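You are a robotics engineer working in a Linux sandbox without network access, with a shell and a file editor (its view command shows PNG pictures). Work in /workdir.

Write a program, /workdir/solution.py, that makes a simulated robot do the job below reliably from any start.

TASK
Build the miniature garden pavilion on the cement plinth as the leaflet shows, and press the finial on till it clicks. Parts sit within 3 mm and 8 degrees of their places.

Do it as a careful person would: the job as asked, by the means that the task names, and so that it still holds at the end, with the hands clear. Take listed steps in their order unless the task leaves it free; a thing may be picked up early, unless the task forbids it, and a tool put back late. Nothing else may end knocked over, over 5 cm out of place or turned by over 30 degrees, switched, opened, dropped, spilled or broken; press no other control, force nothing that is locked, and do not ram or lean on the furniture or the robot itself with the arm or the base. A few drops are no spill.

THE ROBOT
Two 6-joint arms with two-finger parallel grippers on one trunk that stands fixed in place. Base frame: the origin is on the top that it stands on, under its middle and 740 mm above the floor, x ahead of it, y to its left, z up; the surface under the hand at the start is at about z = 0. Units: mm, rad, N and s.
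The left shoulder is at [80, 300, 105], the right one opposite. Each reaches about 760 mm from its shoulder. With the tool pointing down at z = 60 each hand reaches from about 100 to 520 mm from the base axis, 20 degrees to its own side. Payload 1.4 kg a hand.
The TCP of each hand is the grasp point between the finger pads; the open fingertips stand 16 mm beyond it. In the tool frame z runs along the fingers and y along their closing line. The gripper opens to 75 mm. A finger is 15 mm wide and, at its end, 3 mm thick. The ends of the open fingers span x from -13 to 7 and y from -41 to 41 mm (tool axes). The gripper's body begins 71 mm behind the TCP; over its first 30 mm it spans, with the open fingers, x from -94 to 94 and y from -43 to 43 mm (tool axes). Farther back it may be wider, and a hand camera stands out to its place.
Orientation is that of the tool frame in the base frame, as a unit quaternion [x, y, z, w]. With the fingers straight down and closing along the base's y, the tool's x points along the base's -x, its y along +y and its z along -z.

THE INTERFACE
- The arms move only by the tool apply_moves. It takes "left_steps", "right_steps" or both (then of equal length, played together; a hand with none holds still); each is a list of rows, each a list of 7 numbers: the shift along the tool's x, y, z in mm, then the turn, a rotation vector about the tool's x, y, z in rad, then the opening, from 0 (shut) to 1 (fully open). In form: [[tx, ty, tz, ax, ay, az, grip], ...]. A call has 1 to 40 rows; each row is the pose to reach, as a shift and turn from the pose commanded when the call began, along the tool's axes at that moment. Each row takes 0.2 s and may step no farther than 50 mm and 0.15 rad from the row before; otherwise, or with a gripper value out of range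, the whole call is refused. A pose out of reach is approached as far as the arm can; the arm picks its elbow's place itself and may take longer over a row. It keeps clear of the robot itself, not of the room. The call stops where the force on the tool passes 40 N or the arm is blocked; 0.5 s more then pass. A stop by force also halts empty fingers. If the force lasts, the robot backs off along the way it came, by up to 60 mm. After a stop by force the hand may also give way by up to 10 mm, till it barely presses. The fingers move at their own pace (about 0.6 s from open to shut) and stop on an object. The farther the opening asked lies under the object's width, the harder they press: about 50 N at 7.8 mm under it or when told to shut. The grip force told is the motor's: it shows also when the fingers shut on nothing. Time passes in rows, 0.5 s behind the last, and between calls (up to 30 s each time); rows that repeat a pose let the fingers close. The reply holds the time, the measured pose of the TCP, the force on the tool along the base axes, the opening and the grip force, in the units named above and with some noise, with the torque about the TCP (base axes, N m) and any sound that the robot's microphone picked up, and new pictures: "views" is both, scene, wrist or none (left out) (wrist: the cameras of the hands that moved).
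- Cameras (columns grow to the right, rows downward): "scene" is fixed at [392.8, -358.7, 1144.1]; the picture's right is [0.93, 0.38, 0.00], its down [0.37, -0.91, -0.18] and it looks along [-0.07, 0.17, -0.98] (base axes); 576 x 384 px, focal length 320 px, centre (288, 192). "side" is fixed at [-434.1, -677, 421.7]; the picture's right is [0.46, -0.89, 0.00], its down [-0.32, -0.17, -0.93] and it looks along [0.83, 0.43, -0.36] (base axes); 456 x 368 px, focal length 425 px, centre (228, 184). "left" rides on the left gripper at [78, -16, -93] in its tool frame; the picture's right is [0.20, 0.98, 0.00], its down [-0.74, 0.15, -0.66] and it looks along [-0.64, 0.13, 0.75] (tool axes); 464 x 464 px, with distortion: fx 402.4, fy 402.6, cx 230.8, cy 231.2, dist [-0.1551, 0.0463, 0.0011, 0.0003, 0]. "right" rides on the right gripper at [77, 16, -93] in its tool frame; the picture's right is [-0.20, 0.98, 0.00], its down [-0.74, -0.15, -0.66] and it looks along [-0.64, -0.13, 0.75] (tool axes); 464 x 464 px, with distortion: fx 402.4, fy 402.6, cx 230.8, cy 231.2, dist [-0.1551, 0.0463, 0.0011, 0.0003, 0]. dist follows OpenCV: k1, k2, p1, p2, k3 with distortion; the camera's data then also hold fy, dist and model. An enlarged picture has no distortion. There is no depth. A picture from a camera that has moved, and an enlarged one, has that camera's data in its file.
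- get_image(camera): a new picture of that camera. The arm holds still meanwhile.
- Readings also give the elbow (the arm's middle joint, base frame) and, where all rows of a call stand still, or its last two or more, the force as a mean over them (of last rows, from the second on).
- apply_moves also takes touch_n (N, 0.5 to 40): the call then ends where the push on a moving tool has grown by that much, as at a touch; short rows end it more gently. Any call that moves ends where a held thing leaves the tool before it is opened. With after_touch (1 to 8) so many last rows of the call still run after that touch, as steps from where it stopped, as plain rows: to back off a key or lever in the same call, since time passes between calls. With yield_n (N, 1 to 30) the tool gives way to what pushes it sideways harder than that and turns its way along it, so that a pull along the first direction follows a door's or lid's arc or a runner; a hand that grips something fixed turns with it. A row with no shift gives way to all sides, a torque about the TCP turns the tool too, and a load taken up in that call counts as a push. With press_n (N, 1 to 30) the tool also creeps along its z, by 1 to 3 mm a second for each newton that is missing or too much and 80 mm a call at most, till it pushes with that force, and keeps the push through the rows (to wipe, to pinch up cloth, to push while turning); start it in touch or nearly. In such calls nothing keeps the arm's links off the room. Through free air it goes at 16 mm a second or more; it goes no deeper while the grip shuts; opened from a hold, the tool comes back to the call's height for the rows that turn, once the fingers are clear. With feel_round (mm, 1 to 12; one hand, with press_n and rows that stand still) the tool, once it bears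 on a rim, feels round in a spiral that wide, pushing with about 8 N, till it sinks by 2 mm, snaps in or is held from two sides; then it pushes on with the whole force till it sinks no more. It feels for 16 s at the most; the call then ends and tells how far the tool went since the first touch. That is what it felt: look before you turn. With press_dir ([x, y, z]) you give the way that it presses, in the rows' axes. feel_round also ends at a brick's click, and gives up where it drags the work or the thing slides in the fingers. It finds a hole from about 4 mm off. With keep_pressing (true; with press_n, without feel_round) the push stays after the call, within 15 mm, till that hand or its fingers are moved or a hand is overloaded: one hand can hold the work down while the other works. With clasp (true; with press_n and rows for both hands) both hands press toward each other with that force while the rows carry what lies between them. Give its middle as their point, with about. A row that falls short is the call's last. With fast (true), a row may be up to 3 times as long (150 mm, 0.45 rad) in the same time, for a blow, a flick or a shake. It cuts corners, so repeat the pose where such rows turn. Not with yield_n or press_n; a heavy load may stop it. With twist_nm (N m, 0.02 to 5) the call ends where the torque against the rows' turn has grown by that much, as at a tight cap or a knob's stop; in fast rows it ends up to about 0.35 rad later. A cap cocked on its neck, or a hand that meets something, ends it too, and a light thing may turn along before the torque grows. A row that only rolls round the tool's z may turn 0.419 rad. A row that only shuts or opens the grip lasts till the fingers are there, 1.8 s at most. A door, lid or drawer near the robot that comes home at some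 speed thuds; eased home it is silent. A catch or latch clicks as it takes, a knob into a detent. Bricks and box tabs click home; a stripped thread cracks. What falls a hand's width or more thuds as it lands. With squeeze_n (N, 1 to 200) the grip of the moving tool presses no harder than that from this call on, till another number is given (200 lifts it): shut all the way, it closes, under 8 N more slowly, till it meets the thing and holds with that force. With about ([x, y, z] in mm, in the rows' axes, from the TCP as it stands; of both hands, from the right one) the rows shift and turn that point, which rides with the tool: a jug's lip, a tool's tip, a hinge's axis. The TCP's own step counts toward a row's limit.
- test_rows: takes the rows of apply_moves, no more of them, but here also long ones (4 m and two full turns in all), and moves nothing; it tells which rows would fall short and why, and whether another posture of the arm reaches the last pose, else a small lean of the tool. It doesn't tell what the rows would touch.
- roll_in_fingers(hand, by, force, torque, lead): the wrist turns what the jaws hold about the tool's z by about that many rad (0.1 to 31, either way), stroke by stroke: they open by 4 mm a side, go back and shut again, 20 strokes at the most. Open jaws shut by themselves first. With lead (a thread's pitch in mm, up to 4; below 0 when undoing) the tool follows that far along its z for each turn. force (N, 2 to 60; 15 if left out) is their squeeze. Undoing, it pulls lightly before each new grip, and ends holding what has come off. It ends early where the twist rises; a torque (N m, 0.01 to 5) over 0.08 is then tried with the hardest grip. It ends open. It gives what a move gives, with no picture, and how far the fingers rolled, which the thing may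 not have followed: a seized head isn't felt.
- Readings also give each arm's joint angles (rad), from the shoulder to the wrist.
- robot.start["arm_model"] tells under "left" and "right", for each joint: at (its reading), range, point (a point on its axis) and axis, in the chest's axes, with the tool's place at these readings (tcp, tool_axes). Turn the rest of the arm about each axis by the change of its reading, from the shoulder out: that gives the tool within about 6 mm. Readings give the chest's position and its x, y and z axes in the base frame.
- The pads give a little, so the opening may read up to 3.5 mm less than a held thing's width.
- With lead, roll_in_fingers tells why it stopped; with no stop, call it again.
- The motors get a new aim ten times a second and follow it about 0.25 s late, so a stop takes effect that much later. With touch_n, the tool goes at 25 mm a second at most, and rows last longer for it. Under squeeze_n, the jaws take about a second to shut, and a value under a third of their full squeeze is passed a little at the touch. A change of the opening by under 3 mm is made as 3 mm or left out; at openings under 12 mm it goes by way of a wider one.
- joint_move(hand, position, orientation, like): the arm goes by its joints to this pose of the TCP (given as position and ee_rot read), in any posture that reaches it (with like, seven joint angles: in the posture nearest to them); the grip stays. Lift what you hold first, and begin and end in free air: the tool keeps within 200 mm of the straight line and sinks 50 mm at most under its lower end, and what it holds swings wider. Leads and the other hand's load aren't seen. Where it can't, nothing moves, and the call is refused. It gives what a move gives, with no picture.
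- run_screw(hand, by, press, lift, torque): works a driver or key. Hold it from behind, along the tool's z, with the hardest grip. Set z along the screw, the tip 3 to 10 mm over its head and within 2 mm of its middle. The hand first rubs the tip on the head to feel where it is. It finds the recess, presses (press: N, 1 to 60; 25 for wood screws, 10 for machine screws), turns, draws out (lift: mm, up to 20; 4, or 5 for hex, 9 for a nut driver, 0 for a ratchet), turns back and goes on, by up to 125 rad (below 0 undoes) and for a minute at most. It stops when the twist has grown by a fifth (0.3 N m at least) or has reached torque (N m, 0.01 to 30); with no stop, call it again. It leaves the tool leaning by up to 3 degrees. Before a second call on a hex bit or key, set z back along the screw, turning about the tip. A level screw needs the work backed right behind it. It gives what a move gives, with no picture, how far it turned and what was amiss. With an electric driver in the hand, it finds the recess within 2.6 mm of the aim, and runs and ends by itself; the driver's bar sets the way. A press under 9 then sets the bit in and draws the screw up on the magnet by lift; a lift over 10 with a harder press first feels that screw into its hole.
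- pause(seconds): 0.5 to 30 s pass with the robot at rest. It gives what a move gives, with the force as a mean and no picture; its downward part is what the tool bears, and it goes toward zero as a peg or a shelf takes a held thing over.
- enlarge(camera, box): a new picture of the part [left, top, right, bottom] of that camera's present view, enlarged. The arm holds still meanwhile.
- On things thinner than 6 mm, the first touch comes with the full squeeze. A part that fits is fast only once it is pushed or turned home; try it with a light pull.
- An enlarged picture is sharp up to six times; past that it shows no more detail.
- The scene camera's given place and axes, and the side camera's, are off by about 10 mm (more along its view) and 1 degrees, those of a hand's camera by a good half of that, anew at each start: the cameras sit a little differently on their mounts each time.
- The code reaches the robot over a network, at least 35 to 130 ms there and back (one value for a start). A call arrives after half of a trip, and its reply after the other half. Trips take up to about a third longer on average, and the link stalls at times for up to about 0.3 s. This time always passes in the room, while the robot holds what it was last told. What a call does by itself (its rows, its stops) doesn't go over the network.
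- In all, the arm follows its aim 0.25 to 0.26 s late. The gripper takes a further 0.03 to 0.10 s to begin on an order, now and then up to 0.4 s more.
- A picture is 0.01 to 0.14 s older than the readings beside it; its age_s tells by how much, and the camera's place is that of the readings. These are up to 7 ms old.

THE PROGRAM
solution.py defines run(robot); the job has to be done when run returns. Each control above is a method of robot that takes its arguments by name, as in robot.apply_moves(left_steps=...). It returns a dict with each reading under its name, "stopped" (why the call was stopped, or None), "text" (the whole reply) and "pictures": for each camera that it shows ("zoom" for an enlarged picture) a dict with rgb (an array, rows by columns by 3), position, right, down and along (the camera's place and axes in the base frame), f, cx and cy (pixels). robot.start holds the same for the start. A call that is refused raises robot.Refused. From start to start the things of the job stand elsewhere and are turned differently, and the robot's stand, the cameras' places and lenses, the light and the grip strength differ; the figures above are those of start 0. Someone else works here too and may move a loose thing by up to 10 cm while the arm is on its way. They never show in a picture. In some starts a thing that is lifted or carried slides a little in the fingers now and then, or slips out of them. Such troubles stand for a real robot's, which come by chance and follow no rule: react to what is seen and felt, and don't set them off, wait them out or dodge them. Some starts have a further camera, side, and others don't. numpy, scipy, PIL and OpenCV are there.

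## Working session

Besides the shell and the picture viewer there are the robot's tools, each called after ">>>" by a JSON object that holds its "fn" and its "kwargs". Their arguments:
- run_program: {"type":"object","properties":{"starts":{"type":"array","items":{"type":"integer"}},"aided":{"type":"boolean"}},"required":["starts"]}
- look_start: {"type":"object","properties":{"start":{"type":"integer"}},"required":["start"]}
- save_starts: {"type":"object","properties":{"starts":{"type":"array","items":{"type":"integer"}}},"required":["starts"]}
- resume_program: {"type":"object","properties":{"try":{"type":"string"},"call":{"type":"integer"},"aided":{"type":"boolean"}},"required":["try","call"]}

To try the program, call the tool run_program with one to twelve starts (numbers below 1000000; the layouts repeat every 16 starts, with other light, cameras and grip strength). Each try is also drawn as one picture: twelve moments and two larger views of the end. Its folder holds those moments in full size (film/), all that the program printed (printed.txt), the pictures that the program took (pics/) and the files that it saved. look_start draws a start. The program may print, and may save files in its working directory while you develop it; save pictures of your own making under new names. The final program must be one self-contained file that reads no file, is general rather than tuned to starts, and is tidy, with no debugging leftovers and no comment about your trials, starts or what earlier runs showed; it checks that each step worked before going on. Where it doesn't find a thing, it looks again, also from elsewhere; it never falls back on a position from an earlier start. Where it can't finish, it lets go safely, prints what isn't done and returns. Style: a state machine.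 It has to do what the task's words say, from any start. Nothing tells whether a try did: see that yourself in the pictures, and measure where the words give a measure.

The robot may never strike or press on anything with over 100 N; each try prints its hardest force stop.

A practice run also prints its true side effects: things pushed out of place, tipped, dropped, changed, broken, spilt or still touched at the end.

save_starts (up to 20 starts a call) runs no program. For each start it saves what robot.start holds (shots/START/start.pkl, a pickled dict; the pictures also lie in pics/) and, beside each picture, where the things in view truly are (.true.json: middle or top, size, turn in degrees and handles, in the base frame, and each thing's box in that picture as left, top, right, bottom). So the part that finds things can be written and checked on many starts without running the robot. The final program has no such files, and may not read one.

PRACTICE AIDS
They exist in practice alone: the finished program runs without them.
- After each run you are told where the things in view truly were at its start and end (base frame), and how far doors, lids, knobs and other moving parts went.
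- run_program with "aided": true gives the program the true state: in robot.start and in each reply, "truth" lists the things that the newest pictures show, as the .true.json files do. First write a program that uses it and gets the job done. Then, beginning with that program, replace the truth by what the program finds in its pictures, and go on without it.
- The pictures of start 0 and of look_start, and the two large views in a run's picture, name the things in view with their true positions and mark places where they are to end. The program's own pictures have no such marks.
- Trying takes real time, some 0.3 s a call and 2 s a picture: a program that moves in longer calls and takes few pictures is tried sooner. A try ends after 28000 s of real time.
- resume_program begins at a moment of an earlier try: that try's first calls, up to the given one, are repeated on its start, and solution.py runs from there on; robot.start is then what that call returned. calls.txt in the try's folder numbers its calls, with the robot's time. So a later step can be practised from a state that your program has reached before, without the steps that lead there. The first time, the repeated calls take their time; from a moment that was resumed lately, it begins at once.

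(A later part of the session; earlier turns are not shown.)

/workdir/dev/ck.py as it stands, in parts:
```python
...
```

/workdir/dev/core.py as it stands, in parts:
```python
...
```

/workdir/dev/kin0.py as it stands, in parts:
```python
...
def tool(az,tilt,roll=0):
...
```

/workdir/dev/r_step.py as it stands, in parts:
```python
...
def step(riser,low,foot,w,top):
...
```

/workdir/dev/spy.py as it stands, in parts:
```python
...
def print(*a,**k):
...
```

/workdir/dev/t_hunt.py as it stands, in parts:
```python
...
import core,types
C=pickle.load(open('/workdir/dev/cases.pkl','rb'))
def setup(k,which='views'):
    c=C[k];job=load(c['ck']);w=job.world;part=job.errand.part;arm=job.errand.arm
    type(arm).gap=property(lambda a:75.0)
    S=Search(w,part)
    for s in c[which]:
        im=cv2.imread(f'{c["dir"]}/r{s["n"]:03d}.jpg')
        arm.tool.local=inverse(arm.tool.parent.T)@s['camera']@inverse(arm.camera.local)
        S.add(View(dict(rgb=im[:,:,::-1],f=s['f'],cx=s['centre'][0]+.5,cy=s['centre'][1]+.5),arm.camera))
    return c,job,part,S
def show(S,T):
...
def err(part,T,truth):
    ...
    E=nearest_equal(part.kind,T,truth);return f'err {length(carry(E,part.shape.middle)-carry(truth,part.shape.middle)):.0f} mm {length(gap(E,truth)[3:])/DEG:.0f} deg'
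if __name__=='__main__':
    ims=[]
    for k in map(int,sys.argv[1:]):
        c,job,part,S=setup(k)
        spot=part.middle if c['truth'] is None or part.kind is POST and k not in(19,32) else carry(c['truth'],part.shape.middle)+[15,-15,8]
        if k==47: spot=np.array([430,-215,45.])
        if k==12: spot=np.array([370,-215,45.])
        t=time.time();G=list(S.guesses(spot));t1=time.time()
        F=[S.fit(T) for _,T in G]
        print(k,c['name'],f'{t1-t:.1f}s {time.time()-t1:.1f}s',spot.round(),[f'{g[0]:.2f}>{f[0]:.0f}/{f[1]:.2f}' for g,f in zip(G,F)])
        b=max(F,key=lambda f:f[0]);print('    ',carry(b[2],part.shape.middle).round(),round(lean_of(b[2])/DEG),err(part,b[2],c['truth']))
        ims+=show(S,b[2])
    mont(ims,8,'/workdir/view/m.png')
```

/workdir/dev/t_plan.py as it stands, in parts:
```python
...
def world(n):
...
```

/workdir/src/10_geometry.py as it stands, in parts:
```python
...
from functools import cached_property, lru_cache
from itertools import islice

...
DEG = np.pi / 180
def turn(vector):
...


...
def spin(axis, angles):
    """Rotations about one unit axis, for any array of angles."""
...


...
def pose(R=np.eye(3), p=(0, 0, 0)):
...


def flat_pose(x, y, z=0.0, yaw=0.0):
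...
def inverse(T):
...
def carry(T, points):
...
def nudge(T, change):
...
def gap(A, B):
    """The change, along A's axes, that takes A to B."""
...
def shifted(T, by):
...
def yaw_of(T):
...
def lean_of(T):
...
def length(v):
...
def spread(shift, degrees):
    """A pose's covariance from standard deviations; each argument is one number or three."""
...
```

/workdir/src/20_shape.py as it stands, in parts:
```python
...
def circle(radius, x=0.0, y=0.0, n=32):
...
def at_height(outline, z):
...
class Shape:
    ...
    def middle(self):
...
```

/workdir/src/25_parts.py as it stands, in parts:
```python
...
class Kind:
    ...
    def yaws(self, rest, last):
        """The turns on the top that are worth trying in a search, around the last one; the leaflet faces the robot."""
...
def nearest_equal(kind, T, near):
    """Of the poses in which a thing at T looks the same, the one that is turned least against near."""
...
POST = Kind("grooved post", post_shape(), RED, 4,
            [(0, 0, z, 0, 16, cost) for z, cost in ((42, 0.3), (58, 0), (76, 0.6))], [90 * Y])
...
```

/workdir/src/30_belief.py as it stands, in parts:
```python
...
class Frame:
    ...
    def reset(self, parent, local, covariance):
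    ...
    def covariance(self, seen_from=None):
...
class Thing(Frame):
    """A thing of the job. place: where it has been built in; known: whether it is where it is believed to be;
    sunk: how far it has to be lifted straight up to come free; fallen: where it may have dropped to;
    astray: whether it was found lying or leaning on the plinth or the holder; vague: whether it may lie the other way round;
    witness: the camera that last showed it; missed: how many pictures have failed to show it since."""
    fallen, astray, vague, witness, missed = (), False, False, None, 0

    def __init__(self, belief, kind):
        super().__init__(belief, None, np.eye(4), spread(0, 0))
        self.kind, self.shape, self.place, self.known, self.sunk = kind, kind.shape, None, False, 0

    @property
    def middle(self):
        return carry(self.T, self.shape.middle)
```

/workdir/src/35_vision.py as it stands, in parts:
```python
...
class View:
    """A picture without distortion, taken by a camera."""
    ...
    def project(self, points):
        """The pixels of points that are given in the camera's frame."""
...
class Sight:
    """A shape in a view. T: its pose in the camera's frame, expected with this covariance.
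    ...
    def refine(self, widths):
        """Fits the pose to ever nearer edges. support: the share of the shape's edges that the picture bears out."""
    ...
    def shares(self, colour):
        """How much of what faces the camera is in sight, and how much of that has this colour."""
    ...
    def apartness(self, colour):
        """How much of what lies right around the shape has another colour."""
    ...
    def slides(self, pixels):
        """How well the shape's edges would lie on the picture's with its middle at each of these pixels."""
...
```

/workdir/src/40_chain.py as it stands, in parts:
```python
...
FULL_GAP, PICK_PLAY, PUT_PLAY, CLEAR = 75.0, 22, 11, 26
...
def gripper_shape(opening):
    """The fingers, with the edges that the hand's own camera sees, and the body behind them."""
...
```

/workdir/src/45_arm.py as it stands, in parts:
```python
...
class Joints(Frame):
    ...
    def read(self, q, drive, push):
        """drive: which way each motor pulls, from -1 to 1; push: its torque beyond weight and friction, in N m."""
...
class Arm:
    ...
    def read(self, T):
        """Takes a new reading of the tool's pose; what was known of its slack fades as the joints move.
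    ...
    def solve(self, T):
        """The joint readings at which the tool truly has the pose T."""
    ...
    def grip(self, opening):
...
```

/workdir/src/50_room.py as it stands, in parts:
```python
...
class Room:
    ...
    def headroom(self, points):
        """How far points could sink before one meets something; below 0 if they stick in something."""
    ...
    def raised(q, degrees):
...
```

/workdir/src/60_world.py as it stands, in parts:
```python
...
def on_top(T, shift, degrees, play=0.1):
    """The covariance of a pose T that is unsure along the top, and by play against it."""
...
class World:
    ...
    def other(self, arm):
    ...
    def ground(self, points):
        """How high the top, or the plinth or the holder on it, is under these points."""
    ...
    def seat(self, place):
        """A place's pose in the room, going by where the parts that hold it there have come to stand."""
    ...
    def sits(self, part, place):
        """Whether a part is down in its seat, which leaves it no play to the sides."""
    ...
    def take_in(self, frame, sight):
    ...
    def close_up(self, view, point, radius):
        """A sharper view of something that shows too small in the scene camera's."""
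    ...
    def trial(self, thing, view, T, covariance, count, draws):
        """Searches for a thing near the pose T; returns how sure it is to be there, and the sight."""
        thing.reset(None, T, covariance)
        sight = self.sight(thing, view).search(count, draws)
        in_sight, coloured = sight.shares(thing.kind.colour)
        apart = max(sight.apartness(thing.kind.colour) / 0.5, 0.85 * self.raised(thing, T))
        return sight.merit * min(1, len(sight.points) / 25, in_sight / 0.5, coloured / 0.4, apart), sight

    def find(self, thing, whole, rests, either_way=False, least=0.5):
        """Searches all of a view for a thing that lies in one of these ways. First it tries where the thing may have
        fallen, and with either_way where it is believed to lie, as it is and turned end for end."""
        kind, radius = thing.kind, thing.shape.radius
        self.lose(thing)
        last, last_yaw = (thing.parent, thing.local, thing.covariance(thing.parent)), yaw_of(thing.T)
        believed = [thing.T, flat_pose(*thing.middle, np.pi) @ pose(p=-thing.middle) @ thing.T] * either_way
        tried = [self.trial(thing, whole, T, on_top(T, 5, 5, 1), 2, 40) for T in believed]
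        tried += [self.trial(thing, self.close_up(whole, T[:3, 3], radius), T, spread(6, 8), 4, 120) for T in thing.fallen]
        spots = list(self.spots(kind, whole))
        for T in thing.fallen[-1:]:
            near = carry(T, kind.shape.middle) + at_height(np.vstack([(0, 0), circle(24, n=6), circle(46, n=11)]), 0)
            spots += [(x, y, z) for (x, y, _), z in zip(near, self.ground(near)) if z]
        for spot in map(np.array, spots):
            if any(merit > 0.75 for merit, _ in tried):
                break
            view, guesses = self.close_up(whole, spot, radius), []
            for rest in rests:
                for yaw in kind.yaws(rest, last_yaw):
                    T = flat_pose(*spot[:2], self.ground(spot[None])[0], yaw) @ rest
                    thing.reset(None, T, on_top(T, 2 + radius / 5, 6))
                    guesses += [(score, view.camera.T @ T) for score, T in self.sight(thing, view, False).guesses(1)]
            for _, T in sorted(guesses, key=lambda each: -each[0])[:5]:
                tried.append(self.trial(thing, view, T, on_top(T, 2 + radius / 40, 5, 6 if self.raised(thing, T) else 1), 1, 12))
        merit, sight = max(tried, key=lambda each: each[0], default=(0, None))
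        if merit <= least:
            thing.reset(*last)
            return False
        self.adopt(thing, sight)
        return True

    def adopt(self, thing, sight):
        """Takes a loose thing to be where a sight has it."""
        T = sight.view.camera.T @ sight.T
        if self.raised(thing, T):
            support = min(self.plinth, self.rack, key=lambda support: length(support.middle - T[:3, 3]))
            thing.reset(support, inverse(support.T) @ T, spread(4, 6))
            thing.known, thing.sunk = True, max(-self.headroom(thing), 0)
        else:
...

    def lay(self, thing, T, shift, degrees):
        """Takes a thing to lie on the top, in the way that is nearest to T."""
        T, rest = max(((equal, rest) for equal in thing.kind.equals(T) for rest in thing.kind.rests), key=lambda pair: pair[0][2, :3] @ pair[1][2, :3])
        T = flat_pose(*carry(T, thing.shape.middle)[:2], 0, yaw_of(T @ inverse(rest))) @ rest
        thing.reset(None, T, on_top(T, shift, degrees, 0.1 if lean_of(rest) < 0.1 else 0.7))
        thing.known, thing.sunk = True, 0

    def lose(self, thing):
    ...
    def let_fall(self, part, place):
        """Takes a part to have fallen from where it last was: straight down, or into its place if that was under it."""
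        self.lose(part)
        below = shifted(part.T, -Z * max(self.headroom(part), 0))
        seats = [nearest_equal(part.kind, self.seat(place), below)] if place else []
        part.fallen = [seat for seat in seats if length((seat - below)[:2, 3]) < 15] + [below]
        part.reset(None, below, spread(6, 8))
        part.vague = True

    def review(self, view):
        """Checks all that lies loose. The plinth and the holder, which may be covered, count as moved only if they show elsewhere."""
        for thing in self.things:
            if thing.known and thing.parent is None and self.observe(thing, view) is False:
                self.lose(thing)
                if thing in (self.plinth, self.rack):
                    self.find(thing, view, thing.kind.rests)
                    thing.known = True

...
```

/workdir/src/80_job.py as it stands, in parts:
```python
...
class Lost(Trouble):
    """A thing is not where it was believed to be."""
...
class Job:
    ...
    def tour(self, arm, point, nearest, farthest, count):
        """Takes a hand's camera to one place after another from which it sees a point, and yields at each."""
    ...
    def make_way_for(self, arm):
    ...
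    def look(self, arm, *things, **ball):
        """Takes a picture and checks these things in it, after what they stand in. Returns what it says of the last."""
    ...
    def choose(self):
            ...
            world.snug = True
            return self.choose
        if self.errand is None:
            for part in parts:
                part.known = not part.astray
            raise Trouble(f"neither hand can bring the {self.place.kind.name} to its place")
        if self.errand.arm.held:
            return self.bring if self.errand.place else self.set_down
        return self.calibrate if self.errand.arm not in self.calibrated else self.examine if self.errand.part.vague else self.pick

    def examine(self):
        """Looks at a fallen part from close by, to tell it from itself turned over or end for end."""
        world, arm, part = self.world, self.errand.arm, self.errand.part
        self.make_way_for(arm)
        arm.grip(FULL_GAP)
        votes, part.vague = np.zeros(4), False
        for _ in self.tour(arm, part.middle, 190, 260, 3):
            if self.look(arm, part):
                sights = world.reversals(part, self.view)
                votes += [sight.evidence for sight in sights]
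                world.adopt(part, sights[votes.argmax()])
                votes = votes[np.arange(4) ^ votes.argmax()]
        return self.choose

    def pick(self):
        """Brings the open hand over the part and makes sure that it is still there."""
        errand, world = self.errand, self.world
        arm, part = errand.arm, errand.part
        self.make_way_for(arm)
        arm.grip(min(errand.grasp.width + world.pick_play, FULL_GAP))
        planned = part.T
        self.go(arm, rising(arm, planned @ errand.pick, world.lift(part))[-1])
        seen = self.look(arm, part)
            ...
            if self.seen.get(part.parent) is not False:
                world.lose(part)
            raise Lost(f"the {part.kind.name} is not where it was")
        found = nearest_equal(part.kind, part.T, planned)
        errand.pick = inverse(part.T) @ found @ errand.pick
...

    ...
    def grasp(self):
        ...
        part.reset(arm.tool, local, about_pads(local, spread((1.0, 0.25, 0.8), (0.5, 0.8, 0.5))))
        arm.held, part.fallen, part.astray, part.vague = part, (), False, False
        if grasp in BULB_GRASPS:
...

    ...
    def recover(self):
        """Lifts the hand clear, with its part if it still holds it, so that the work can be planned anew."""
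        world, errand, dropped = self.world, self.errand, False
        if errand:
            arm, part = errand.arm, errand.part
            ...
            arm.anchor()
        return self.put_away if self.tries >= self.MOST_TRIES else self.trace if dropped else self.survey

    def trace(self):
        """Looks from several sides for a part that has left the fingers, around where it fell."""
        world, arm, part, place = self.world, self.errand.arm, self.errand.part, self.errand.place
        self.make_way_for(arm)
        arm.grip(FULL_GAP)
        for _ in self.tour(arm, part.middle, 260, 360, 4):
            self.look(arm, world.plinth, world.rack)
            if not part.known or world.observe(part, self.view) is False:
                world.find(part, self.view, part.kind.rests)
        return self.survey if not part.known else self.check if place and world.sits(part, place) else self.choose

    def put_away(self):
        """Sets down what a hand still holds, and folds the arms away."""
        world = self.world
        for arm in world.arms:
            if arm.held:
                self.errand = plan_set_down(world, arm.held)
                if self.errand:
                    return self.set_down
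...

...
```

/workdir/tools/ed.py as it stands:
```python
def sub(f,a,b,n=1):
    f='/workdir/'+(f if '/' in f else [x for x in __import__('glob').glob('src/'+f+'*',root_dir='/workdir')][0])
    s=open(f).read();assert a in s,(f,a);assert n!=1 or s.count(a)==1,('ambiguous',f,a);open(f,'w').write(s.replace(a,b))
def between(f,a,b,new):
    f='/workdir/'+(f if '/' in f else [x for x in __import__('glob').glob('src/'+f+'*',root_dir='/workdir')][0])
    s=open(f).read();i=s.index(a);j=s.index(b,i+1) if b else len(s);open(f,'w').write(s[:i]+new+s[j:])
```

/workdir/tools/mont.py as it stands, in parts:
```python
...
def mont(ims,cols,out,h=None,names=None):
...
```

```bash
cd /workdir; cat > src/65_search.py <<'EOF'


# ----------------------------------------------------------------------------
# A fallen part may lie or lean in any way, which only several views together can tell.
# ----------------------------------------------------------------------------

class Search:
    """shots: each view, with the room's pose in its camera and what may hide the part there; spots: where the part may be."""
    SPAN, DRAWS = 33, 400

    def __init__(self, world, part):
        self.world, self.part, self.shots, self.spots = world, part, [], []
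        self.random = np.random.default_rng(0)

    def add(self, arm, view):
        back = inverse(view.camera.T)
        covers = [(thing.shape, back @ thing.T, -0.12) for thing in self.world.things if thing.known and thing is not self.part]
        self.shots.append((view, back, covers + [(gripper_shape(round(arm.gap)), back @ arm.tool.T, 0.8)]))
        self.spots += list(self.world.spots(self.part.kind, view)[:3])

    def sights(self, T, covariance, covered=True):
        return [Sight(view, self.part.shape, back @ T, covariance, before=covers * covered) for view, back, covers in self.shots]

    def guesses(self, spot):
        """Poses around a spot that suit all views: many turns are tried everywhere, and the best are bettered step by step."""
        kind, random, steps = self.part.kind, self.random, np.arange(-self.SPAN, self.SPAN + 1, 3)
        grid = np.stack(np.meshgrid(steps, steps, steps), -1).reshape(len(steps), -1, 3) + spot
        pixels, buried = [view.project(carry(back, grid)) for view, back, _ in self.shots], grid[..., 2] < self.world.ground(grid) + 2

        def placed(R, degrees, middle):
            R = turn(random.normal(size=3) * degrees * DEG) @ R
            sights = self.sights(pose(R, middle - R @ kind.shape.middle), np.eye(6), False)
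            scores = sum(sight.slides(each) for sight, each in zip(sights, pixels)) - 9 * buried
            return scores.max(), R, grid.reshape(-1, 3)[scores.argmax()]

        turns = [spin(Z, random.uniform(0, 2 * np.pi)) @ rest[:3, :3] for rest in random.choice(kind.rests, self.DRAWS)]
        found = [placed(R, random.choice([0, 10, 35]), spot) for R in turns] + [placed(self.part.T[:3, :3], k / 2, spot) for k in range(30)]
        for best in sorted(found, key=itemgetter(0), reverse=True)[:12]:
            for degrees in np.linspace(10, 2, 25):
                best = max(best, placed(best[1], degrees, best[2]), key=itemgetter(0))
            yield pose(best[1], best[2] - best[1] @ kind.shape.middle)

    def fit(self, T):
        """Fits a pose to all views together; returns the evidence for it, its merit, and the pose."""
        for width, shift, degrees in (4, 2, 5), (3, 1.5, 3), (2.2, 1, 2), (1.5, 1, 1), (1.2, 0.7, 0.5):
            sights, information, pull = self.sights(T, spread(shift, degrees)), np.linalg.inv(spread(4, 10)), np.zeros(6)
            for sight in sights:
                sight.refine((width,))
                information, pull = information + sight.information, pull + sight.pull + sight.information @ gap(sight.expected, sight.T)
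            T = nudge(T, np.linalg.solve(information, pull))
        evidence, count = sum(sight.evidence for sight in sights), sum(len(sight.points) for sight in sights)
        return evidence, evidence / max(count, 60) + 0.15, T

    def polish(self, best):
        """Tries a fitted pose rolled, slid along its axis and turned end for end."""
        shape = self.part.shape
        for axis in np.tile([0 * X, X, 0 * X, Y, 0 * X, Z], (8, 1)):
            roll, slide = self.random.normal(size=2) * [0.3, shape.radius / 10]
            change = pose(turn(np.pi * axis) @ spin(Z, roll), shape.middle + Z * slide) @ pose(p=-shape.middle)
            best = max(best, self.fit(best[2] @ change), key=itemgetter(0))
        return best

    def result(self):
        """The part's pose, or None. It is sought where it is believed to be, where its colour shows, and all around."""
        here, tried = self.part.middle, []
        spots = sorted((spot for spot in self.spots if length(spot - here) < 230), key=lambda spot: length(spot - here))
        around = here + at_height(np.vstack([circle(55, n=6), circle(105, n=11)]), 0)
        for spot in [here, *spots, *around] * (len(self.shots) > 1):
            if all(length((spot - other)[:2]) > self.SPAN * 0.7 for other in tried):
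                tried.append(spot)
                best = max(map(self.fit, self.guesses(spot)), key=itemgetter(0))
                _, merit, T = self.polish(best) if best[1] > 0.42 else best
                print('      ',spot.round(),f'{best[0]:.0f}/{best[1]:.2f} > {_:.0f}/{merit:.2f}',[round(s.shares(self.part.kind.colour)[1],2) for s in self.sights(T,np.eye(6))])
                if merit > 0.55:
                    return T
        return None
EOF
sed -i 's/^from itertools import islice/from itertools import islice\nfrom operator import itemgetter/' src/10_geometry.py
cd dev; python3 - <<'EOF'
s=open('t_hunt.py').read()
s=s.replace("S.add(View(","S.add(arm,View(")
s=s[:s.index("if __name__")]+'''if __name__=='__main__':
    ims=[];which=sys.argv[1]
    for k in map(int,sys.argv[3:]):
        if not C[k][which]: continue
        c,job,part,S=setup(k,which)
        if which=='close' and c['truth'] is not None and (part.kind is not POST or k in(19,32)): part.local=shifted(c['truth'],np.array([3,-4,2.]))
        t=time.time();print(k,c['name'],flush=True);T=S.result()
        if T is None: print('    NONE',f'{time.time()-t:.0f}s');continue
        print('    ',carry(T,part.shape.middle).round(),round(lean_of(T)/DEG),err(part,T,c['truth']),f'{time.time()-t:.0f}s',flush=True)
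        a=show(S,T);cv2.putText(a[0],str(k),(3,15),0,.6,(0,255,255),2);ims+=(a+[a[0]*0]*3)[:4]
    mont(ims,12,'/workdir/view/'+sys.argv[2]+'.png',130)
'''
open('t_hunt.py','w').write(s)
EOF
export OMP_NUM_THREADS=1 OPENBLAS_NUM_THREADS=1
(timeout 570 python3 t_hunt.py views ha $(seq 0 25) > ha.txt 2>&1 &  timeout 570 python3 t_hunt.py views hb $(seq 26 50) > hb.txt 2>&1; wait); grep -v "/0\.[0-3]. \[" ha.txt hb.txt -h | tr -s ' ' | awk '/^[0-9]/{printf "\n%s",$0;next}{printf " |%s",$0}'
```

```text
0 step block | [ 311. -148. 35.] 163/0.85 > 163/0.85 [0.94, 0.87, 0.94, 0.94] | 7 >> [ 311. -148. 35.] 163/0.85 > 163/0.85 [0.94, 0.87, 0.94, 0.94] | [ 307. -148. 17.] 0 7s
1 grooved post | [169. 232. 15.] 349/0.66 > 435/0.78 [0.6, 0.61, 0.58, 0.61] | 19 >> [169. 232. 15.] 349/0.66 > 435/0.78 [0.6, 0.61, 0.58, 0.61] | [167. 242. 8.] 90 err 66 mm 90 deg 12s
2 miniature table | [ 165. -437. 15.] 120/0.76 > 125/0.79 [0.88, 0.74, 0.88, 0.94] | 33 >> [ 165. -437. 15.] 120/0.76 > 125/0.79 [0.88, 0.74, 0.88, 0.94] | [ 164. -434. 13.] 78 err 1 mm 1 deg 13s
3 large roof | [ 361. -199. 161.] 443/0.88 > 443/0.88 [0.91, 0.88, 0.9, 0.87] | 43 >> [ 361. -199. 161.] 443/0.88 > 443/0.88 [0.91, 0.88, 0.9, 0.87] | [ 373. -192. 151.] 5 err 0 mm 0 deg 10s
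4 finial | [ 80. -568. 6.] 71/0.77 > 72/0.78 [0.74, 0.68, 0.66, 0.65] | 49 >> [ 80. -568. 6.] 71/0.77 > 72/0.78 [0.74, 0.68, 0.66, 0.65] | [ 91. -590. 12.] 1 err 1 mm 1 deg 6s
5 miniature table | [348. 38. 50.] 95/0.67 > 102/0.70 [0.85, 0.84, 0.81, 0.81] | 56 >> [348. 38. 50.] 95/0.67 > 102/0.70 [0.85, 0.84, 0.81, 0.81] | [360. 61. 43.] 77 err 0 mm 2 deg 7s
6 small roof | [412. 28. 204.] 112/0.53 > 116/0.50 [0.0, 0.03, 0.0, 0.02] | 124 >> [412. 28. 204.] 112/0.53 > 116/0.50 [0.0, 0.03, 0.0, 0.02] | NONE 67s
7 beam frame | [442. 141. 9.] 686/0.92 > 686/0.92 [0.72, 0.81, 0.71, 0.71] | 134 >> [442. 141. 9.] 686/0.92 > 686/0.92 [0.72, 0.81, 0.71, 0.71] | [443. 139. 6.] 0 err 1 mm 0 deg 10s
8 step block | [217. 9. 12.] 181/0.78 > 181/0.78 [0.81, 0.89, 0.87, 0.84] | 141 >> [217. 9. 12.] 181/0.78 > 181/0.78 [0.81, 0.89, 0.87, 0.84] | [213. 13. 11.] 1 err 1 mm 1 deg 7s
9 grooved post | [204. 154. 69.] 188/0.55 > 224/0.59 [0.66, 0.57, 0.68, 0.72] | 151 >> [204. 154. 69.] 188/0.55 > 224/0.59 [0.66, 0.57, 0.68, 0.72] | [205. 203. 64.] 178 err 14 mm 179 deg 9s
10 small roof | [ 323. -540. 30.] 291/0.79 > 291/0.79 [0.83, 0.71, 0.86, 0.84] | 160 >> [ 323. -540. 30.] 291/0.79 > 291/0.79 [0.83, 0.71, 0.86, 0.84] | [ 323. -542. 25.] 0 err 0 mm 0 deg 9s
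11 step block | [ 219. -160. 12.] 162/0.75 > 163/0.75 [0.75, 0.53, 0.76, 0.52] | 169 >> [ 219. -160. 12.] 162/0.75 > 163/0.75 [0.75, 0.53, 0.76, 0.52] | [ 227. -160. 10.] 1 err 0 mm 1 deg 9s
12 miniature table | [ 393. -218. 50.] 109/0.76 > 113/0.78 [0.82, 0.84, 0.79, 0.89] | 179 >> [ 393. -218. 50.] 109/0.76 > 113/0.78 [0.82, 0.84, 0.79, 0.89] | [ 390. -207. 40.] 66 10s
13 grooved post | [230. 20. 70.] 152/0.48 > 256/0.61 [0.8, 0.65, 0.78, 0.84] | 191 >> [230. 20. 70.] 152/0.48 > 256/0.61 [0.8, 0.65, 0.78, 0.84] | [194. 63. 61.] 0 err 64 mm 8 deg 12s
14 step block | [ 271. -496. 13.] 196/0.86 > 196/0.86 [0.88, 0.9, 0.89, 0.85] | 199 >> [ 271. -496. 13.] 196/0.86 > 196/0.86 [0.88, 0.9, 0.89, 0.85] | [ 267. -491. 10.] 1 err 0 mm 1 deg 8s
15 drum stool | [ 250. -692. 12.] 67/0.74 > 67/0.74 [0.77, 0.71, 0.71, 0.77] | 210 >> [ 250. -692. 12.] 67/0.74 > 67/0.74 [0.77, 0.71, 0.71, 0.77] | [ 253. -702. 7.] 91 err 281 mm 91 deg 10s
16 large roof | [ 425. -366. 65.] 347/0.59 > 569/0.90 [0.77, 0.8, 0.83, 0.76] | 220 >> [ 425. -366. 65.] 347/0.59 > 569/0.90 [0.77, 0.8, 0.83, 0.76] | [ 431. -408. 32.] 0 err 0 mm 0 deg 10s
17 finial | [ 186. -543. 8.] 64/0.71 > 65/0.72 [0.65, 0.67, 0.58, 0.62] | 227 >> [ 186. -543. 8.] 64/0.71 > 65/0.72 [0.65, 0.67, 0.58, 0.62] | [ 187. -546. 7.] 96 err 1 mm 2 deg 7s
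18 step block | [ 203. -378. 13.] 219/0.82 > 219/0.82 [0.96, 0.65, 0.69, 0.47] | 238 >> [ 203. -378. 13.] 219/0.82 > 219/0.82 [0.96, 0.65, 0.69, 0.47] | [ 207. -380. 10.] 0 err 0 mm 0 deg 11s
19 grooved post | [161. 69. 69.] 215/0.55 > 325/0.73 [0.87, 0.98, 0.81, 0.95] | 247 >> [161. 69. 69.] 215/0.55 > 325/0.73 [0.87, 0.98, 0.81, 0.95] | [161. 70. 56.] 0 err 4 mm 6 deg 9s
20 large roof | NONE 70s
21 large roof | [337. -17. 146.] 113/0.46 > 121/0.44 [0.0, 0.27, 0.0, 0.07] | 363 >> [337. -17. 146.] 113/0.46 > 121/0.44 [0.0, 0.27, 0.0, 0.07] | NONE 68s
22 large roof | [ 203. -166. 30.] 352/0.84 > 352/0.84 [0.77, 0.77, 0.69, 0.78] | 396 >> [ 203. -166. 30.] 352/0.84 > 352/0.84 [0.77, 0.77, 0.69, 0.78] | [ 192. -132. 57.] 12 err 1 mm 0 deg 10s
23 step block | [365. -1. 10.] 17/0.43 > 19/0.46 [0.86, 0.0, 0.88, 0.78] | 405 >> [365. -1. 10.] 17/0.43 > 19/0.46 [0.86, 0.0, 0.88, 0.78] | [451. 6. 10.] 23/0.46 > 24/0.47 [0.0, 0.09, 0.0, 0.6] | 411 >> [451. 6. 10.] 23/0.46 > 24/0.47 [0.0, 0.09, 0.0, 0.6] | [325. -83. 31.] 29/0.45 > 29/0.45 [0.83, 1.0, 0.48, 0.87] | 421 >> [325. -83. 31.] 29/0.45 > 29/0.45 [0.83, 1.0, 0.48, 0.87] | [255. 21. 31.] 34/0.41 > 34/0.41 [0.01, 0.02, 0.02, 0.23] | 457 >> [255. 21. 31.] 34/0.41 > 34/0.41 [0.01, 0.02, 0.02, 0.23] | [201. -4. 31.] 24/0.44 > 31/0.50 [0.0, 0.0, 0.0, 0.0] | 462 >> [201. -4. 31.] 24/0.44 > 31/0.50 [0.0, 0.0, 0.0, 0.0] | [ 358. -140. 31.] 47/0.52 > 57/0.49 [0.0, 0.34, 0.27, 0.0] | 484 >> [ 358. -140. 31.] 47/0.52 > 57/0.49 [0.0, 0.34, 0.27, 0.0] | NONE 88s
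24 grooved post | [153. 1. 33.] 466/0.79 > 472/0.80 [0.82, 0.88, 0.84, 0.82] | 497 >> [153. 1. 33.] 466/0.79 > 472/0.80 [0.82, 0.88, 0.84, 0.82] | [146. -22. 21.] 107 err 170 mm 108 deg 13s
25 miniature table | [ 216. -376. 20.] 119/0.74 > 122/0.76 [0.88, 0.86, 0.9, 0.77] | 508 >> [ 216. -376. 20.] 119/0.74 > 122/0.76 [0.88, 0.86, 0.9, 0.77] | [ 219. -415. 13.] 77 err 1 mm 2 deg 11s
26 finial | [ 405. -191. 10.] 24/0.46 > 24/0.46 [0.74, 0.4, 0.32, 0.69] | 7 >> [ 405. -191. 10.] 24/0.46 > 24/0.46 [0.74, 0.4, 0.32, 0.69] | [ 405. -168. 14.] 24/0.41 > 24/0.41 [0.61, 0.64, 0.54, 0.58] | 10 >> [ 405. -168. 14.] 24/0.41 > 24/0.41 [0.61, 0.64, 0.54, 0.58] | [ 365. -195. 28.] 20/0.41 > 20/0.41 [0.0, 0.0, 0.0, 0.0] | 13 >> [ 365. -195. 28.] 20/0.41 > 20/0.41 [0.0, 0.0, 0.0, 0.0] | [ 460. -191. 10.] 26/0.48 > 26/0.47 [0.72, 0.32, 0.33, 0.48] | 19 >> [ 460. -191. 10.] 26/0.48 > 26/0.47 [0.72, 0.32, 0.33, 0.48] | [ 433. -143. 10.] 25/0.46 > 26/0.49 [0.77, 0.38, 0.35, 0.66] | 24 >> [ 433. -143. 10.] 25/0.46 > 26/0.49 [0.77, 0.38, 0.35, 0.66] | [ 378. -143. 10.] 26/0.43 > 40/0.58 [0.66, 0.48, 0.52, 0.59] | 30 >> [ 378. -143. 10.] 26/0.43 > 40/0.58 [0.66, 0.48, 0.52, 0.59] | [ 412. -156. 7.] 95 30s
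27 step block | [386. 223. 24.] 177/0.70 > 177/0.70 [0.82, 0.81, 0.86, 0.84] | 37 >> [386. 223. 24.] 177/0.70 > 177/0.70 [0.82, 0.81, 0.86, 0.84] | [368. 214. 10.] 2 err 1 mm 2 deg 7s
28 large roof | [458. -5. 45.] 431/0.79 > 431/0.79 [0.89, 0.89, 0.85, 0.85] | 45 >> [458. -5. 45.] 431/0.79 > 431/0.79 [0.89, 0.89, 0.85, 0.85] | [463. -20. 32.] 0 err 1 mm 0 deg 8s
29 miniature table | [ 218. -169. 51.] 36/0.41 > 36/0.41 [0.62, 0.47, 0.56, 0.28] | 49 >> [ 218. -169. 51.] 36/0.41 > 36/0.41 [0.62, 0.47, 0.56, 0.28] | [ 189. -249. 15.] 111/0.81 > 111/0.81 [0.8, 0.82, 0.85, 0.82] | 57 >> [ 189. -249. 15.] 111/0.81 > 111/0.81 [0.8, 0.82, 0.85, 0.82] | [ 203. -261. 19.] 179 err 0 mm 0 deg 11s
30 miniature table | [ 366. -210. 51.] 102/0.68 > 102/0.68 [0.97, 0.82, 0.97, 0.91] | 66 >> [ 366. -210. 51.] 102/0.68 > 102/0.68 [0.97, 0.82, 0.97, 0.91] | [ 389. -203. 43.] 76 err 2 mm 3 deg 9s
31 grooved post | [180. -24. 70.] 142/0.43 > 168/0.48 [0.84, 0.58, 0.93, 0.81] | 75 >> [180. -24. 70.] 142/0.43 > 168/0.48 [0.84, 0.58, 0.93, 0.81] | [138. -72. 15.] 340/0.69 > 347/0.69 [0.68, 0.65, 0.66, 0.75] | 85 >> [138. -72. 15.] 340/0.69 > 347/0.69 [0.68, 0.65, 0.66, 0.75] | [143. -78. 8.] 90 err 115 mm 94 deg 18s
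32 grooved post | [195. 17. 33.] 310/0.63 > 348/0.68 [0.91, 0.92, 0.96, 1.0] | 97 >> [195. 17. 33.] 310/0.63 > 348/0.68 [0.91, 0.92, 0.96, 1.0] | [199. -14. 38.] 107 err 1 mm 1 deg 12s
33 beam frame | [445. -73. 6.] 470/0.77 > 471/0.77 [0.83, 0.81, 0.71, 0.83] | 110 >> [445. -73. 6.] 470/0.77 > 471/0.77 [0.83, 0.81, 0.71, 0.83] | [439. -99. 23.] 14 err 1 mm 0 deg 13s
34 large roof | NONE 74s
35 miniature table | [476. 201. 50.] 110/0.78 > 111/0.76 [0.72, 0.86, 0.63, 0.76] | 192 >> [476. 201. 50.] 110/0.78 > 111/0.76 [0.72, 0.86, 0.63, 0.76] | [492. 181. 41.] 66 err 0 mm 0 deg 8s
37 step block | [ 364. -179. 12.] 177/0.81 > 177/0.81 [0.82, 0.71, 0.64, 0.86] | 198 >> [ 364. -179. 12.] 177/0.81 > 177/0.81 [0.82, 0.71, 0.64, 0.86] | [ 384. -174. 11.] 2 err 1 mm 2 deg 7s
38 miniature table | [ 260. -264. 20.] 114/0.74 > 118/0.76 [0.71, 0.67, 0.81, 0.74] | 208 >> [ 260. -264. 20.] 114/0.74 > 118/0.76 [0.71, 0.67, 0.81, 0.74] | [ 281. -260. 14.] 78 err 1 mm 1 deg 9s
39 beam frame | [454. 63. 10.] 653/0.85 > 653/0.85 [0.65, 0.6, 0.75, 0.6] | 221 >> [454. 63. 10.] 653/0.85 > 653/0.85 [0.65, 0.6, 0.75, 0.6] | [452. 63. 6.] 0 err 1 mm 0 deg 14s
40 large roof | [ 531. -426. 47.] 530/0.86 > 530/0.86 [0.87, 0.9, 0.88, 0.87] | 230 >> [ 531. -426. 47.] 530/0.86 > 530/0.86 [0.87, 0.9, 0.88, 0.87] | [ 523. -424. 35.] 3 err 1 mm 0 deg 8s
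41 finial | [ 262. -631. 7.] 52/0.61 > 52/0.61 [0.64, 0.67, 0.62, 0.73] | 236 >> [ 262. -631. 7.] 52/0.61 > 52/0.61 [0.64, 0.67, 0.62, 0.73] | [ 263. -631. 7.] 94 err 1 mm 4 deg 6s
42 grooved post | [162. 70. 69.] 323/0.70 > 408/0.82 [0.88, 0.98, 0.82, 0.88] | 248 >> [162. 70. 69.] 323/0.70 > 408/0.82 [0.88, 0.98, 0.82, 0.88] | [161. 80. 56.] 13 err 51 mm 13 deg 11s
43 grooved post | [152. 130. 69.] 91/0.45 > 93/0.48 [0.16, 0.02, 0.1, 0.17] | 255 >> [152. 130. 69.] 91/0.45 > 93/0.48 [0.16, 0.02, 0.1, 0.17] | [183. 115. 33.] 109/0.42 > 347/0.78 [0.82, 0.92, 0.81, 0.75] | 263 >> [183. 115. 33.] 109/0.42 > 347/0.78 [0.82, 0.92, 0.81, 0.75] | [164. 61. 56.] 12 15s
44 step block | [ 297. -262. 19.] 180/0.74 > 186/0.76 [0.87, 0.68, 0.71, 0.87] | 271 >> [ 297. -262. 19.] 180/0.74 > 186/0.76 [0.87, 0.68, 0.71, 0.87] | [ 297. -256. 10.] 1 err 0 mm 1 deg 8s
45 miniature table | [ 198. -219. 19.] 117/0.73 > 121/0.75 [0.78, 0.76, 0.83, 0.79] | 279 >> [ 198. -219. 19.] 117/0.73 > 121/0.75 [0.78, 0.76, 0.83, 0.79] | [ 222. -212. 13.] 77 err 1 mm 2 deg 7s
46 grooved post | [213. 53. 69.] 176/0.49 > 292/0.75 [0.68, 0.81, 0.79, 0.82] | 289 >> [213. 53. 69.] 176/0.49 > 292/0.75 [0.68, 0.81, 0.79, 0.82] | [199. 38. 59.] 24 err 73 mm 24 deg 10s
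47 miniature table | [ 379. -183. 62.] 35/0.41 > 35/0.41 [0.57, 0.56, 0.57, 0.56] | 310 >> [ 379. -183. 62.] 35/0.41 > 35/0.41 [0.57, 0.56, 0.57, 0.56] | [ 406. -230. 62.] 76/0.59 > 83/0.64 [0.91, 0.84, 0.79, 0.88] | 317 >> [ 406. -230. 62.] 76/0.59 > 83/0.64 [0.91, 0.84, 0.79, 0.88] | [ 434. -234. 34.] 108 28s
48 beam frame | [433. -50. 36.] 476/0.77 > 476/0.77 [0.69, 0.77, 0.66, 0.71] | 329 >> [433. -50. 36.] 476/0.77 > 476/0.77 [0.69, 0.77, 0.66, 0.71] | [439. -38. 6.] 0 err 1 mm 0 deg 11s
49 large roof | [ 535. -280. 46.] 472/0.82 > 472/0.82 [0.79, 0.82, 0.78, 0.78] | 338 >> [ 535. -280. 46.] 472/0.82 > 472/0.82 [0.79, 0.82, 0.78, 0.78] | [ 546. -279. 32.] 0 err 0 mm 0 deg 9s
50 finial | [ 319. -326. 8.] 47/0.57 > 47/0.57 [0.6, 0.46, 0.6, 0.59] | 345 >> [ 319. -326. 8.] 47/0.57 > 47/0.57 [0.6, 0.46, 0.6, 0.59] | [ 318. -326. 7.] 96 err 2 mm 1 deg 7s
```

```bash
cd /workdir; python3 -c "
import cv2,numpy as np
a=cv2.imread('view/ha.png');b=cv2.imread('view/hb.png');print(a.shape,b.shape)"; sed -i "s/^                print('      ',spot.round/                say('      ',spot.round/" src/65_search.py; echo "core.say=lambda *a:__import__('builtins').print(*a)" >> /dev/null; sed -i "s/^C=pickle.load/import builtins;core.say=builtins.print\nC=pickle.load/" dev/t_hunt.py
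```

```text
(1040, 1560, 3) (1040, 1560, 3)
```

View /workdir/view/ha.png

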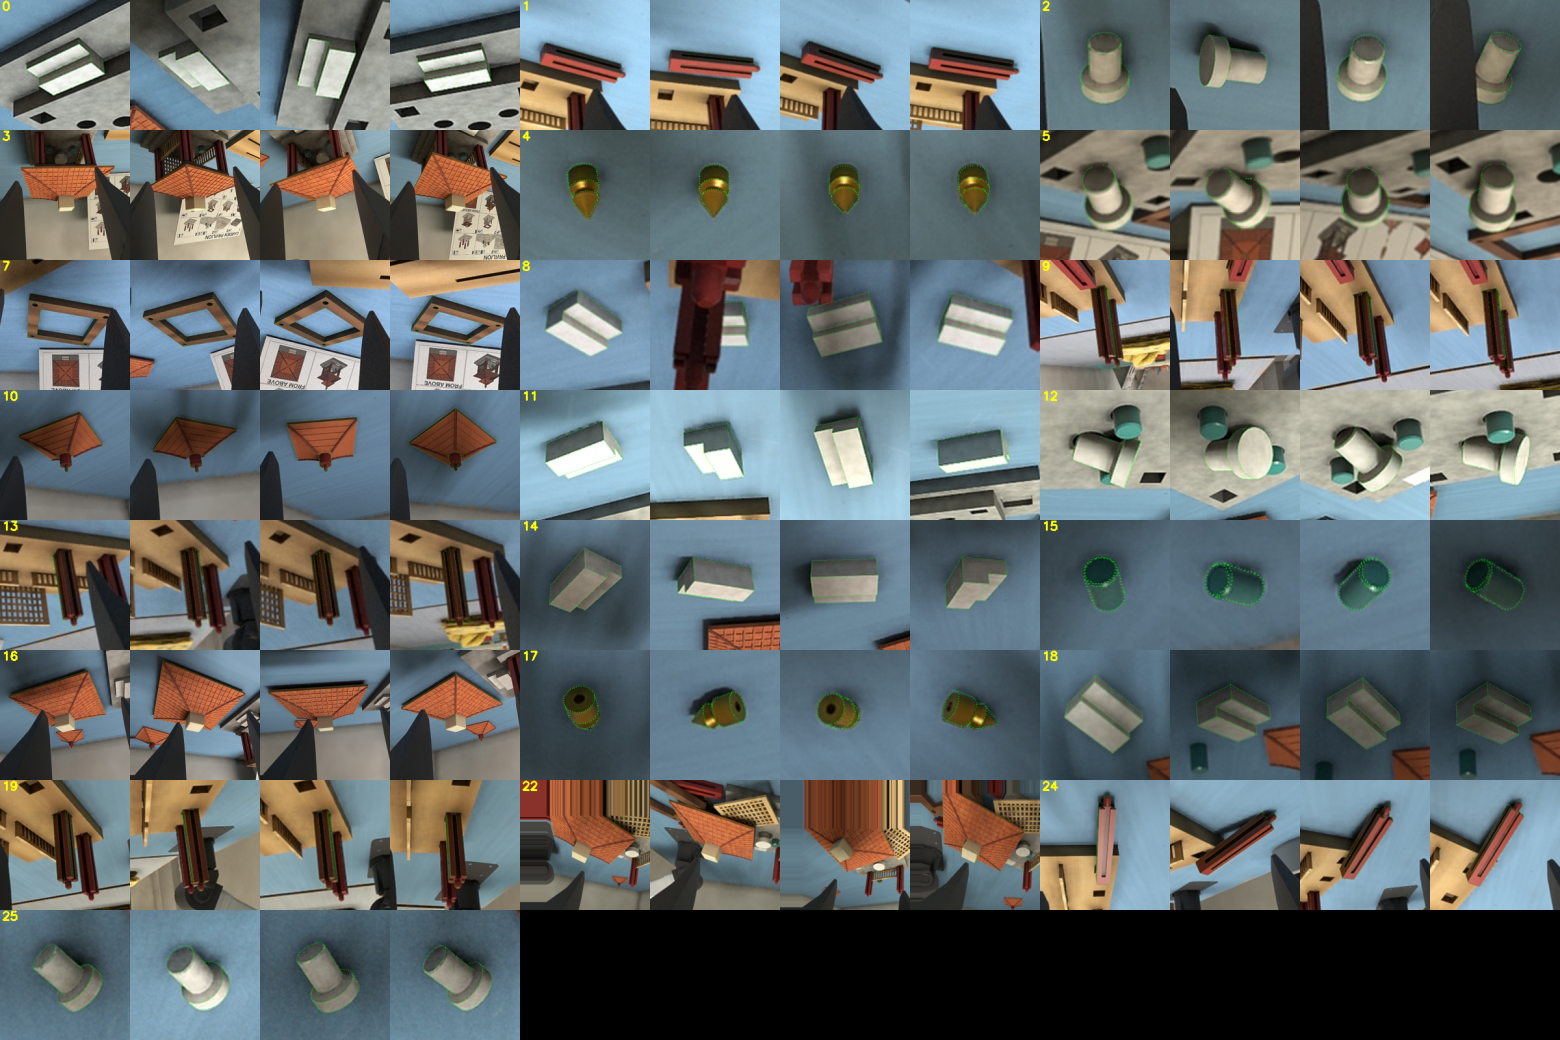

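```bash
cd /workdir; PYTHONPATH=tools python3 - <<'EOF'
from ed import *
sub('65','''    def guesses(self, spot):''','''    def is_taken(self, points):
        """Whether the part's middle can't be at these points, for what it lies on or for another part like it."""
        twins = [carry(other.T, other.shape.skin) for other in self.world.parts if other.kind is self.part.kind and other.known and other is not self.part]
        return (points[:, 2] < self.world.ground(points) + 1) | (distance_matrix(points, np.vstack([-99 * Z, *twins])).min(1) < 8)

    def guesses(self, spot):''')
sub('65','''        pixels, buried = [view.project(carry(back, grid)) for view, back, _ in self.shots], grid[..., 2] < self.world.ground(grid) + 2
''','''        pixels, taken = [view.project(carry(back, grid)) for view, back, _ in self.shots], np.array([self.is_taken(row) for row in grid])
''')
sub('65','9 * buried','9 * taken')
sub('65','''        return evidence, evidence / max(count, 60) + 0.15, T
''','''        coloured = np.median([sight.shares(self.part.kind.colour)[1] for sight in sights])
        if coloured < 0.3 or self.is_taken(carry(T, self.part.shape.middle[None]))[0]:
            return 0, 0, T
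        return evidence, evidence / max(count, 60) + 0.15, T
''')
sub('65','if merit > 0.55:','if merit > 0.53:')
sub('65','best[1] > 0.42','best[1] > 0.4')

# world
between('60','    def find(self, thing, whole','    def lay(self','''    def find(self, thing, whole, rests, either_way=False, least=0.5):
        """Searches all of a view for a thing that lies in one of these ways.
        With either_way it first tries where the thing is believed to lie, as it is and turned end for end."""
        kind, radius = thing.kind, thing.shape.radius
        self.lose(thing)
        last, last_yaw = (thing.parent, thing.local, thing.covariance(thing.parent)), yaw_of(thing.T)
        believed = [thing.T, flat_pose(*thing.middle, np.pi) @ pose(p=-thing.middle) @ thing.T] * either_way
        tried = [self.trial(thing, whole, T, on_top(T, 5, 5, 1), 2, 40) for T in believed]
        for spot in self.spots(kind, whole):
            if any(merit > 0.75 for merit, _ in tried):
                break
            view, guesses = self.close_up(whole, spot, radius), []
            for rest in rests:
                for yaw in kind.yaws(rest, last_yaw):
                    T = flat_pose(*spot[:2], self.ground(spot[None])[0], yaw) @ rest
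                    thing.reset(None, T, on_top(T, 2 + radius / 5, 6))
                    guesses += [(score, view.camera.T @ T) for score, T in self.sight(thing, view, False).guesses(1)]
            for _, T in sorted(guesses, key=lambda each: -each[0])[:5]:
                tried.append(self.trial(thing, view, T, on_top(T, 2 + radius / 40, 5, 6 if self.raised(thing, T) else 1), 1, 12))
        merit, sight = max(tried, key=itemgetter(0), default=(0, None))
        if merit <= least:
            thing.reset(*last)
            return False
        T = sight.view.camera.T @ sight.T
        if self.raised(thing, T):
            self.prop(thing, T, 4)
        else:
            self.lay(thing, T, 100, 30)
        self.take_in(thing, sight)
        return True

    def prop(self, part, T, doubt):
        """Takes a part to lie on or lean against something, at T."""
        support = min(self.plinth, self.rack, key=lambda support: length(support.middle - T[:3, 3]))
        part.reset(support, inverse(support.T) @ T, spread(doubt, 1.5 * doubt))
        part.known, part.astray, part.sunk = True, True, max(-self.headroom(part), 0)

''')
sub('60',"        thing.known, thing.sunk = True, 0\n","        thing.known, thing.astray, thing.sunk = True, False, 0\n")
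sub('60','''        apart = max(sight.apartness(thing.kind.colour) / 0.5, 0.85 * self.raised(thing, T))
        return sight.merit * min(1, len(sight.points) / 25, in_sight / 0.5, coloured / 0.4, apart), sight''','''        apart = sight.apartness(thing.kind.colour)
        return sight.merit * min(1, len(sight.points) / 25, in_sight / 0.5, coloured / 0.4, apart / 0.5), sight''')
between('60','''        seats = [nearest_equal(part.kind, self.seat(place), below)]''','''    def review(self''','''        seat = nearest_equal(part.kind, self.seat(place), below) if place else below
        part.reset(None, seat if length((seat - below)[:2, 3]) < 15 else below, spread(6, 8))
        part.fallen = part.vague = True

''')
sub('30','''sunk: how far it has to be lifted straight up to come free; fallen: where it may have dropped to;
    astray: whether it was found lying or leaning on the plinth or the holder; vague: whether it may lie the other way round;''','''sunk: how far it has to be lifted straight up to come free; fallen: whether it has dropped;
    astray: whether it was found lying on or leaning against something; vague: whether a search has yet to tell how it lies;''')
sub('30','= (), False, False, None, 0','= False, False, False, None, 0')

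# job
between('80','    def examine(self):','    def pick(self):','')
sub('80','self.examine if self.errand.part.vague','self.trace if self.errand.part.vague')
sub('80','''                world.lose(part)
            raise Lost(f"the {part.kind.name} is not where it was")''','''                world.lose(part)
                part.vague = bool(self.seen.get(part.parent))
            raise Lost(f"the {part.kind.name} is not where it was")''')
sub('80','part, (), False, False','part, False, False, False')
sub('80','''        world, errand, dropped = self.world, self.errand, False
''','''        world, errand, dropped = self.world, self.errand, False
''')
sub('80','''        return self.put_away if self.tries >= self.MOST_TRIES else self.trace if dropped else self.survey
''','''        if self.tries >= self.MOST_TRIES:
            return self.put_away
        return self.trace if errand and errand.part.vague and not errand.part.known else self.survey
''')
between('80','    def trace(self):','    def put_away(self):','''    def trace(self):
        """Works out how a fallen part lies by looking at it from several sides, first from afar and then from close by."""
        world, part, place = self.world, self.errand.part, self.errand.place
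        for nearest, farthest in (280, 380), (190, 270):
            search = Search(world, part)
            for arm in self.errand.arm, world.other(self.errand.arm):
                if len(search.shots) < 3:
                    self.make_way_for(arm)
                    arm.grip(FULL_GAP)
                    for _ in self.tour(arm, part.middle, nearest, farthest, 4):
                        self.look(arm, world.plinth, world.rack)
                        search.add(arm, self.view)
            if not search.succeeds():
                break
        part.vague = not part.known
        return self.survey if not part.known else self.check if place and world.sits(part, place) else self.choose

''')
between('65','    def result(self):',None,'') if False else None
s=open('src/65_search.py').read()
s=s[:s.index('    def result(self):')]+'''    def succeeds(self):
        """Seeks the part where it is believed to be, where its colour shows, and all around; takes it to be where it is found."""
        here, tried = self.part.middle, []
        spots = sorted((spot for spot in self.spots if length(spot - here) < 230), key=lambda spot: length(spot - here))
        around = here + at_height(np.vstack([circle(55, n=6), circle(105, n=11)]), 0)
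        for spot in [here, *spots, *around] * (len(self.shots) > 1):
            if all(length((spot - other)[:2]) > self.SPAN * 0.7 for other in tried):
                tried.append(spot)
                best = max(map(self.fit, self.guesses(spot)), key=itemgetter(0))
                _, merit, T = self.polish(best) if best[1] > 0.4 else best
                if merit > 0.53:
                    self.adopt(T)
                    return True
        return False

    def adopt(self, T):
        world, part = self.world, self.part
        world.lay(part, T, 2, 3)
        slant = np.ptp(carry(nearest_equal(part.kind, part.T, T), part.shape.corners)[:, 2] - carry(T, part.shape.corners)[:, 2])
        if world.raised(part, T) or slant > 5 or T[2, 3] > part.T[2, 3] + 6:
            world.prop(part, T, 1.5)
'''
open('src/65_search.py','w').write(s)
EOF
grep -n "fallen\|astray\|vague\|dropped" src/*.py | cut -c1-200
```

```text
src/30_belief.py:92:    sunk: how far it has to be lifted straight up to come free; fallen: whether it has dropped;
src/30_belief.py:93:    astray: whether it was found lying on or leaning against something; vague: whether a search has yet to tell how it lies;
src/30_belief.py:95:    fallen, astray, vague, witness, missed = False, False, False, None, 0
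src/60_world.py:182:        if thing.astray:
src/60_world.py:294:        part.known, part.astray, part.sunk = True, True, max(-self.headroom(part), 0)
src/60_world.py:301:        thing.known, thing.astray, thing.sunk = True, False, 0
src/60_world.py:307:        """Takes a part to have fallen from where it last was: straight down, or into its place if that was under it."""
src/60_world.py:312:        part.fallen = part.vague = True
src/60_world.py:330:                self.find(thing, view, rests if thing.fallen else rests[:1])
src/60_world.py:331:                if not (thing.known or thing.fallen) and self.loaded and rests[1:]:
src/65_search.py:4:# A fallen part may lie or lean in any way, which only several views together can tell.
src/80_job.py:254:                part.known = not part.astray
src/80_job.py:258:        return self.calibrate if self.errand.arm not in self.calibrated else self.trace if self.errand.part.vague else self.pick
src/80_job.py:277:                part.vague = bool(self.seen.get(part.parent))
src/80_job.py:326:        arm.held, part.fallen, part.astray, part.vague = part, False, False, False
src/80_job.py:534:            part.place, part.astray, world.snug, self.tries = place, False, False, 0
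src/80_job.py:544:        world, errand, dropped = self.world, self.errand, False
src/80_job.py:552:                dropped = arm.gap < errand.grasp.width / 2
src/80_job.py:555:            if dropped:
src/80_job.py:568:        return self.trace if errand and errand.part.vague and not errand.part.known else self.survey
src/80_job.py:571:        """Works out how a fallen part lies by looking at it from several sides, first from afar and then from close by."""
src/80_job.py:584:        part.vague = not part.known
```

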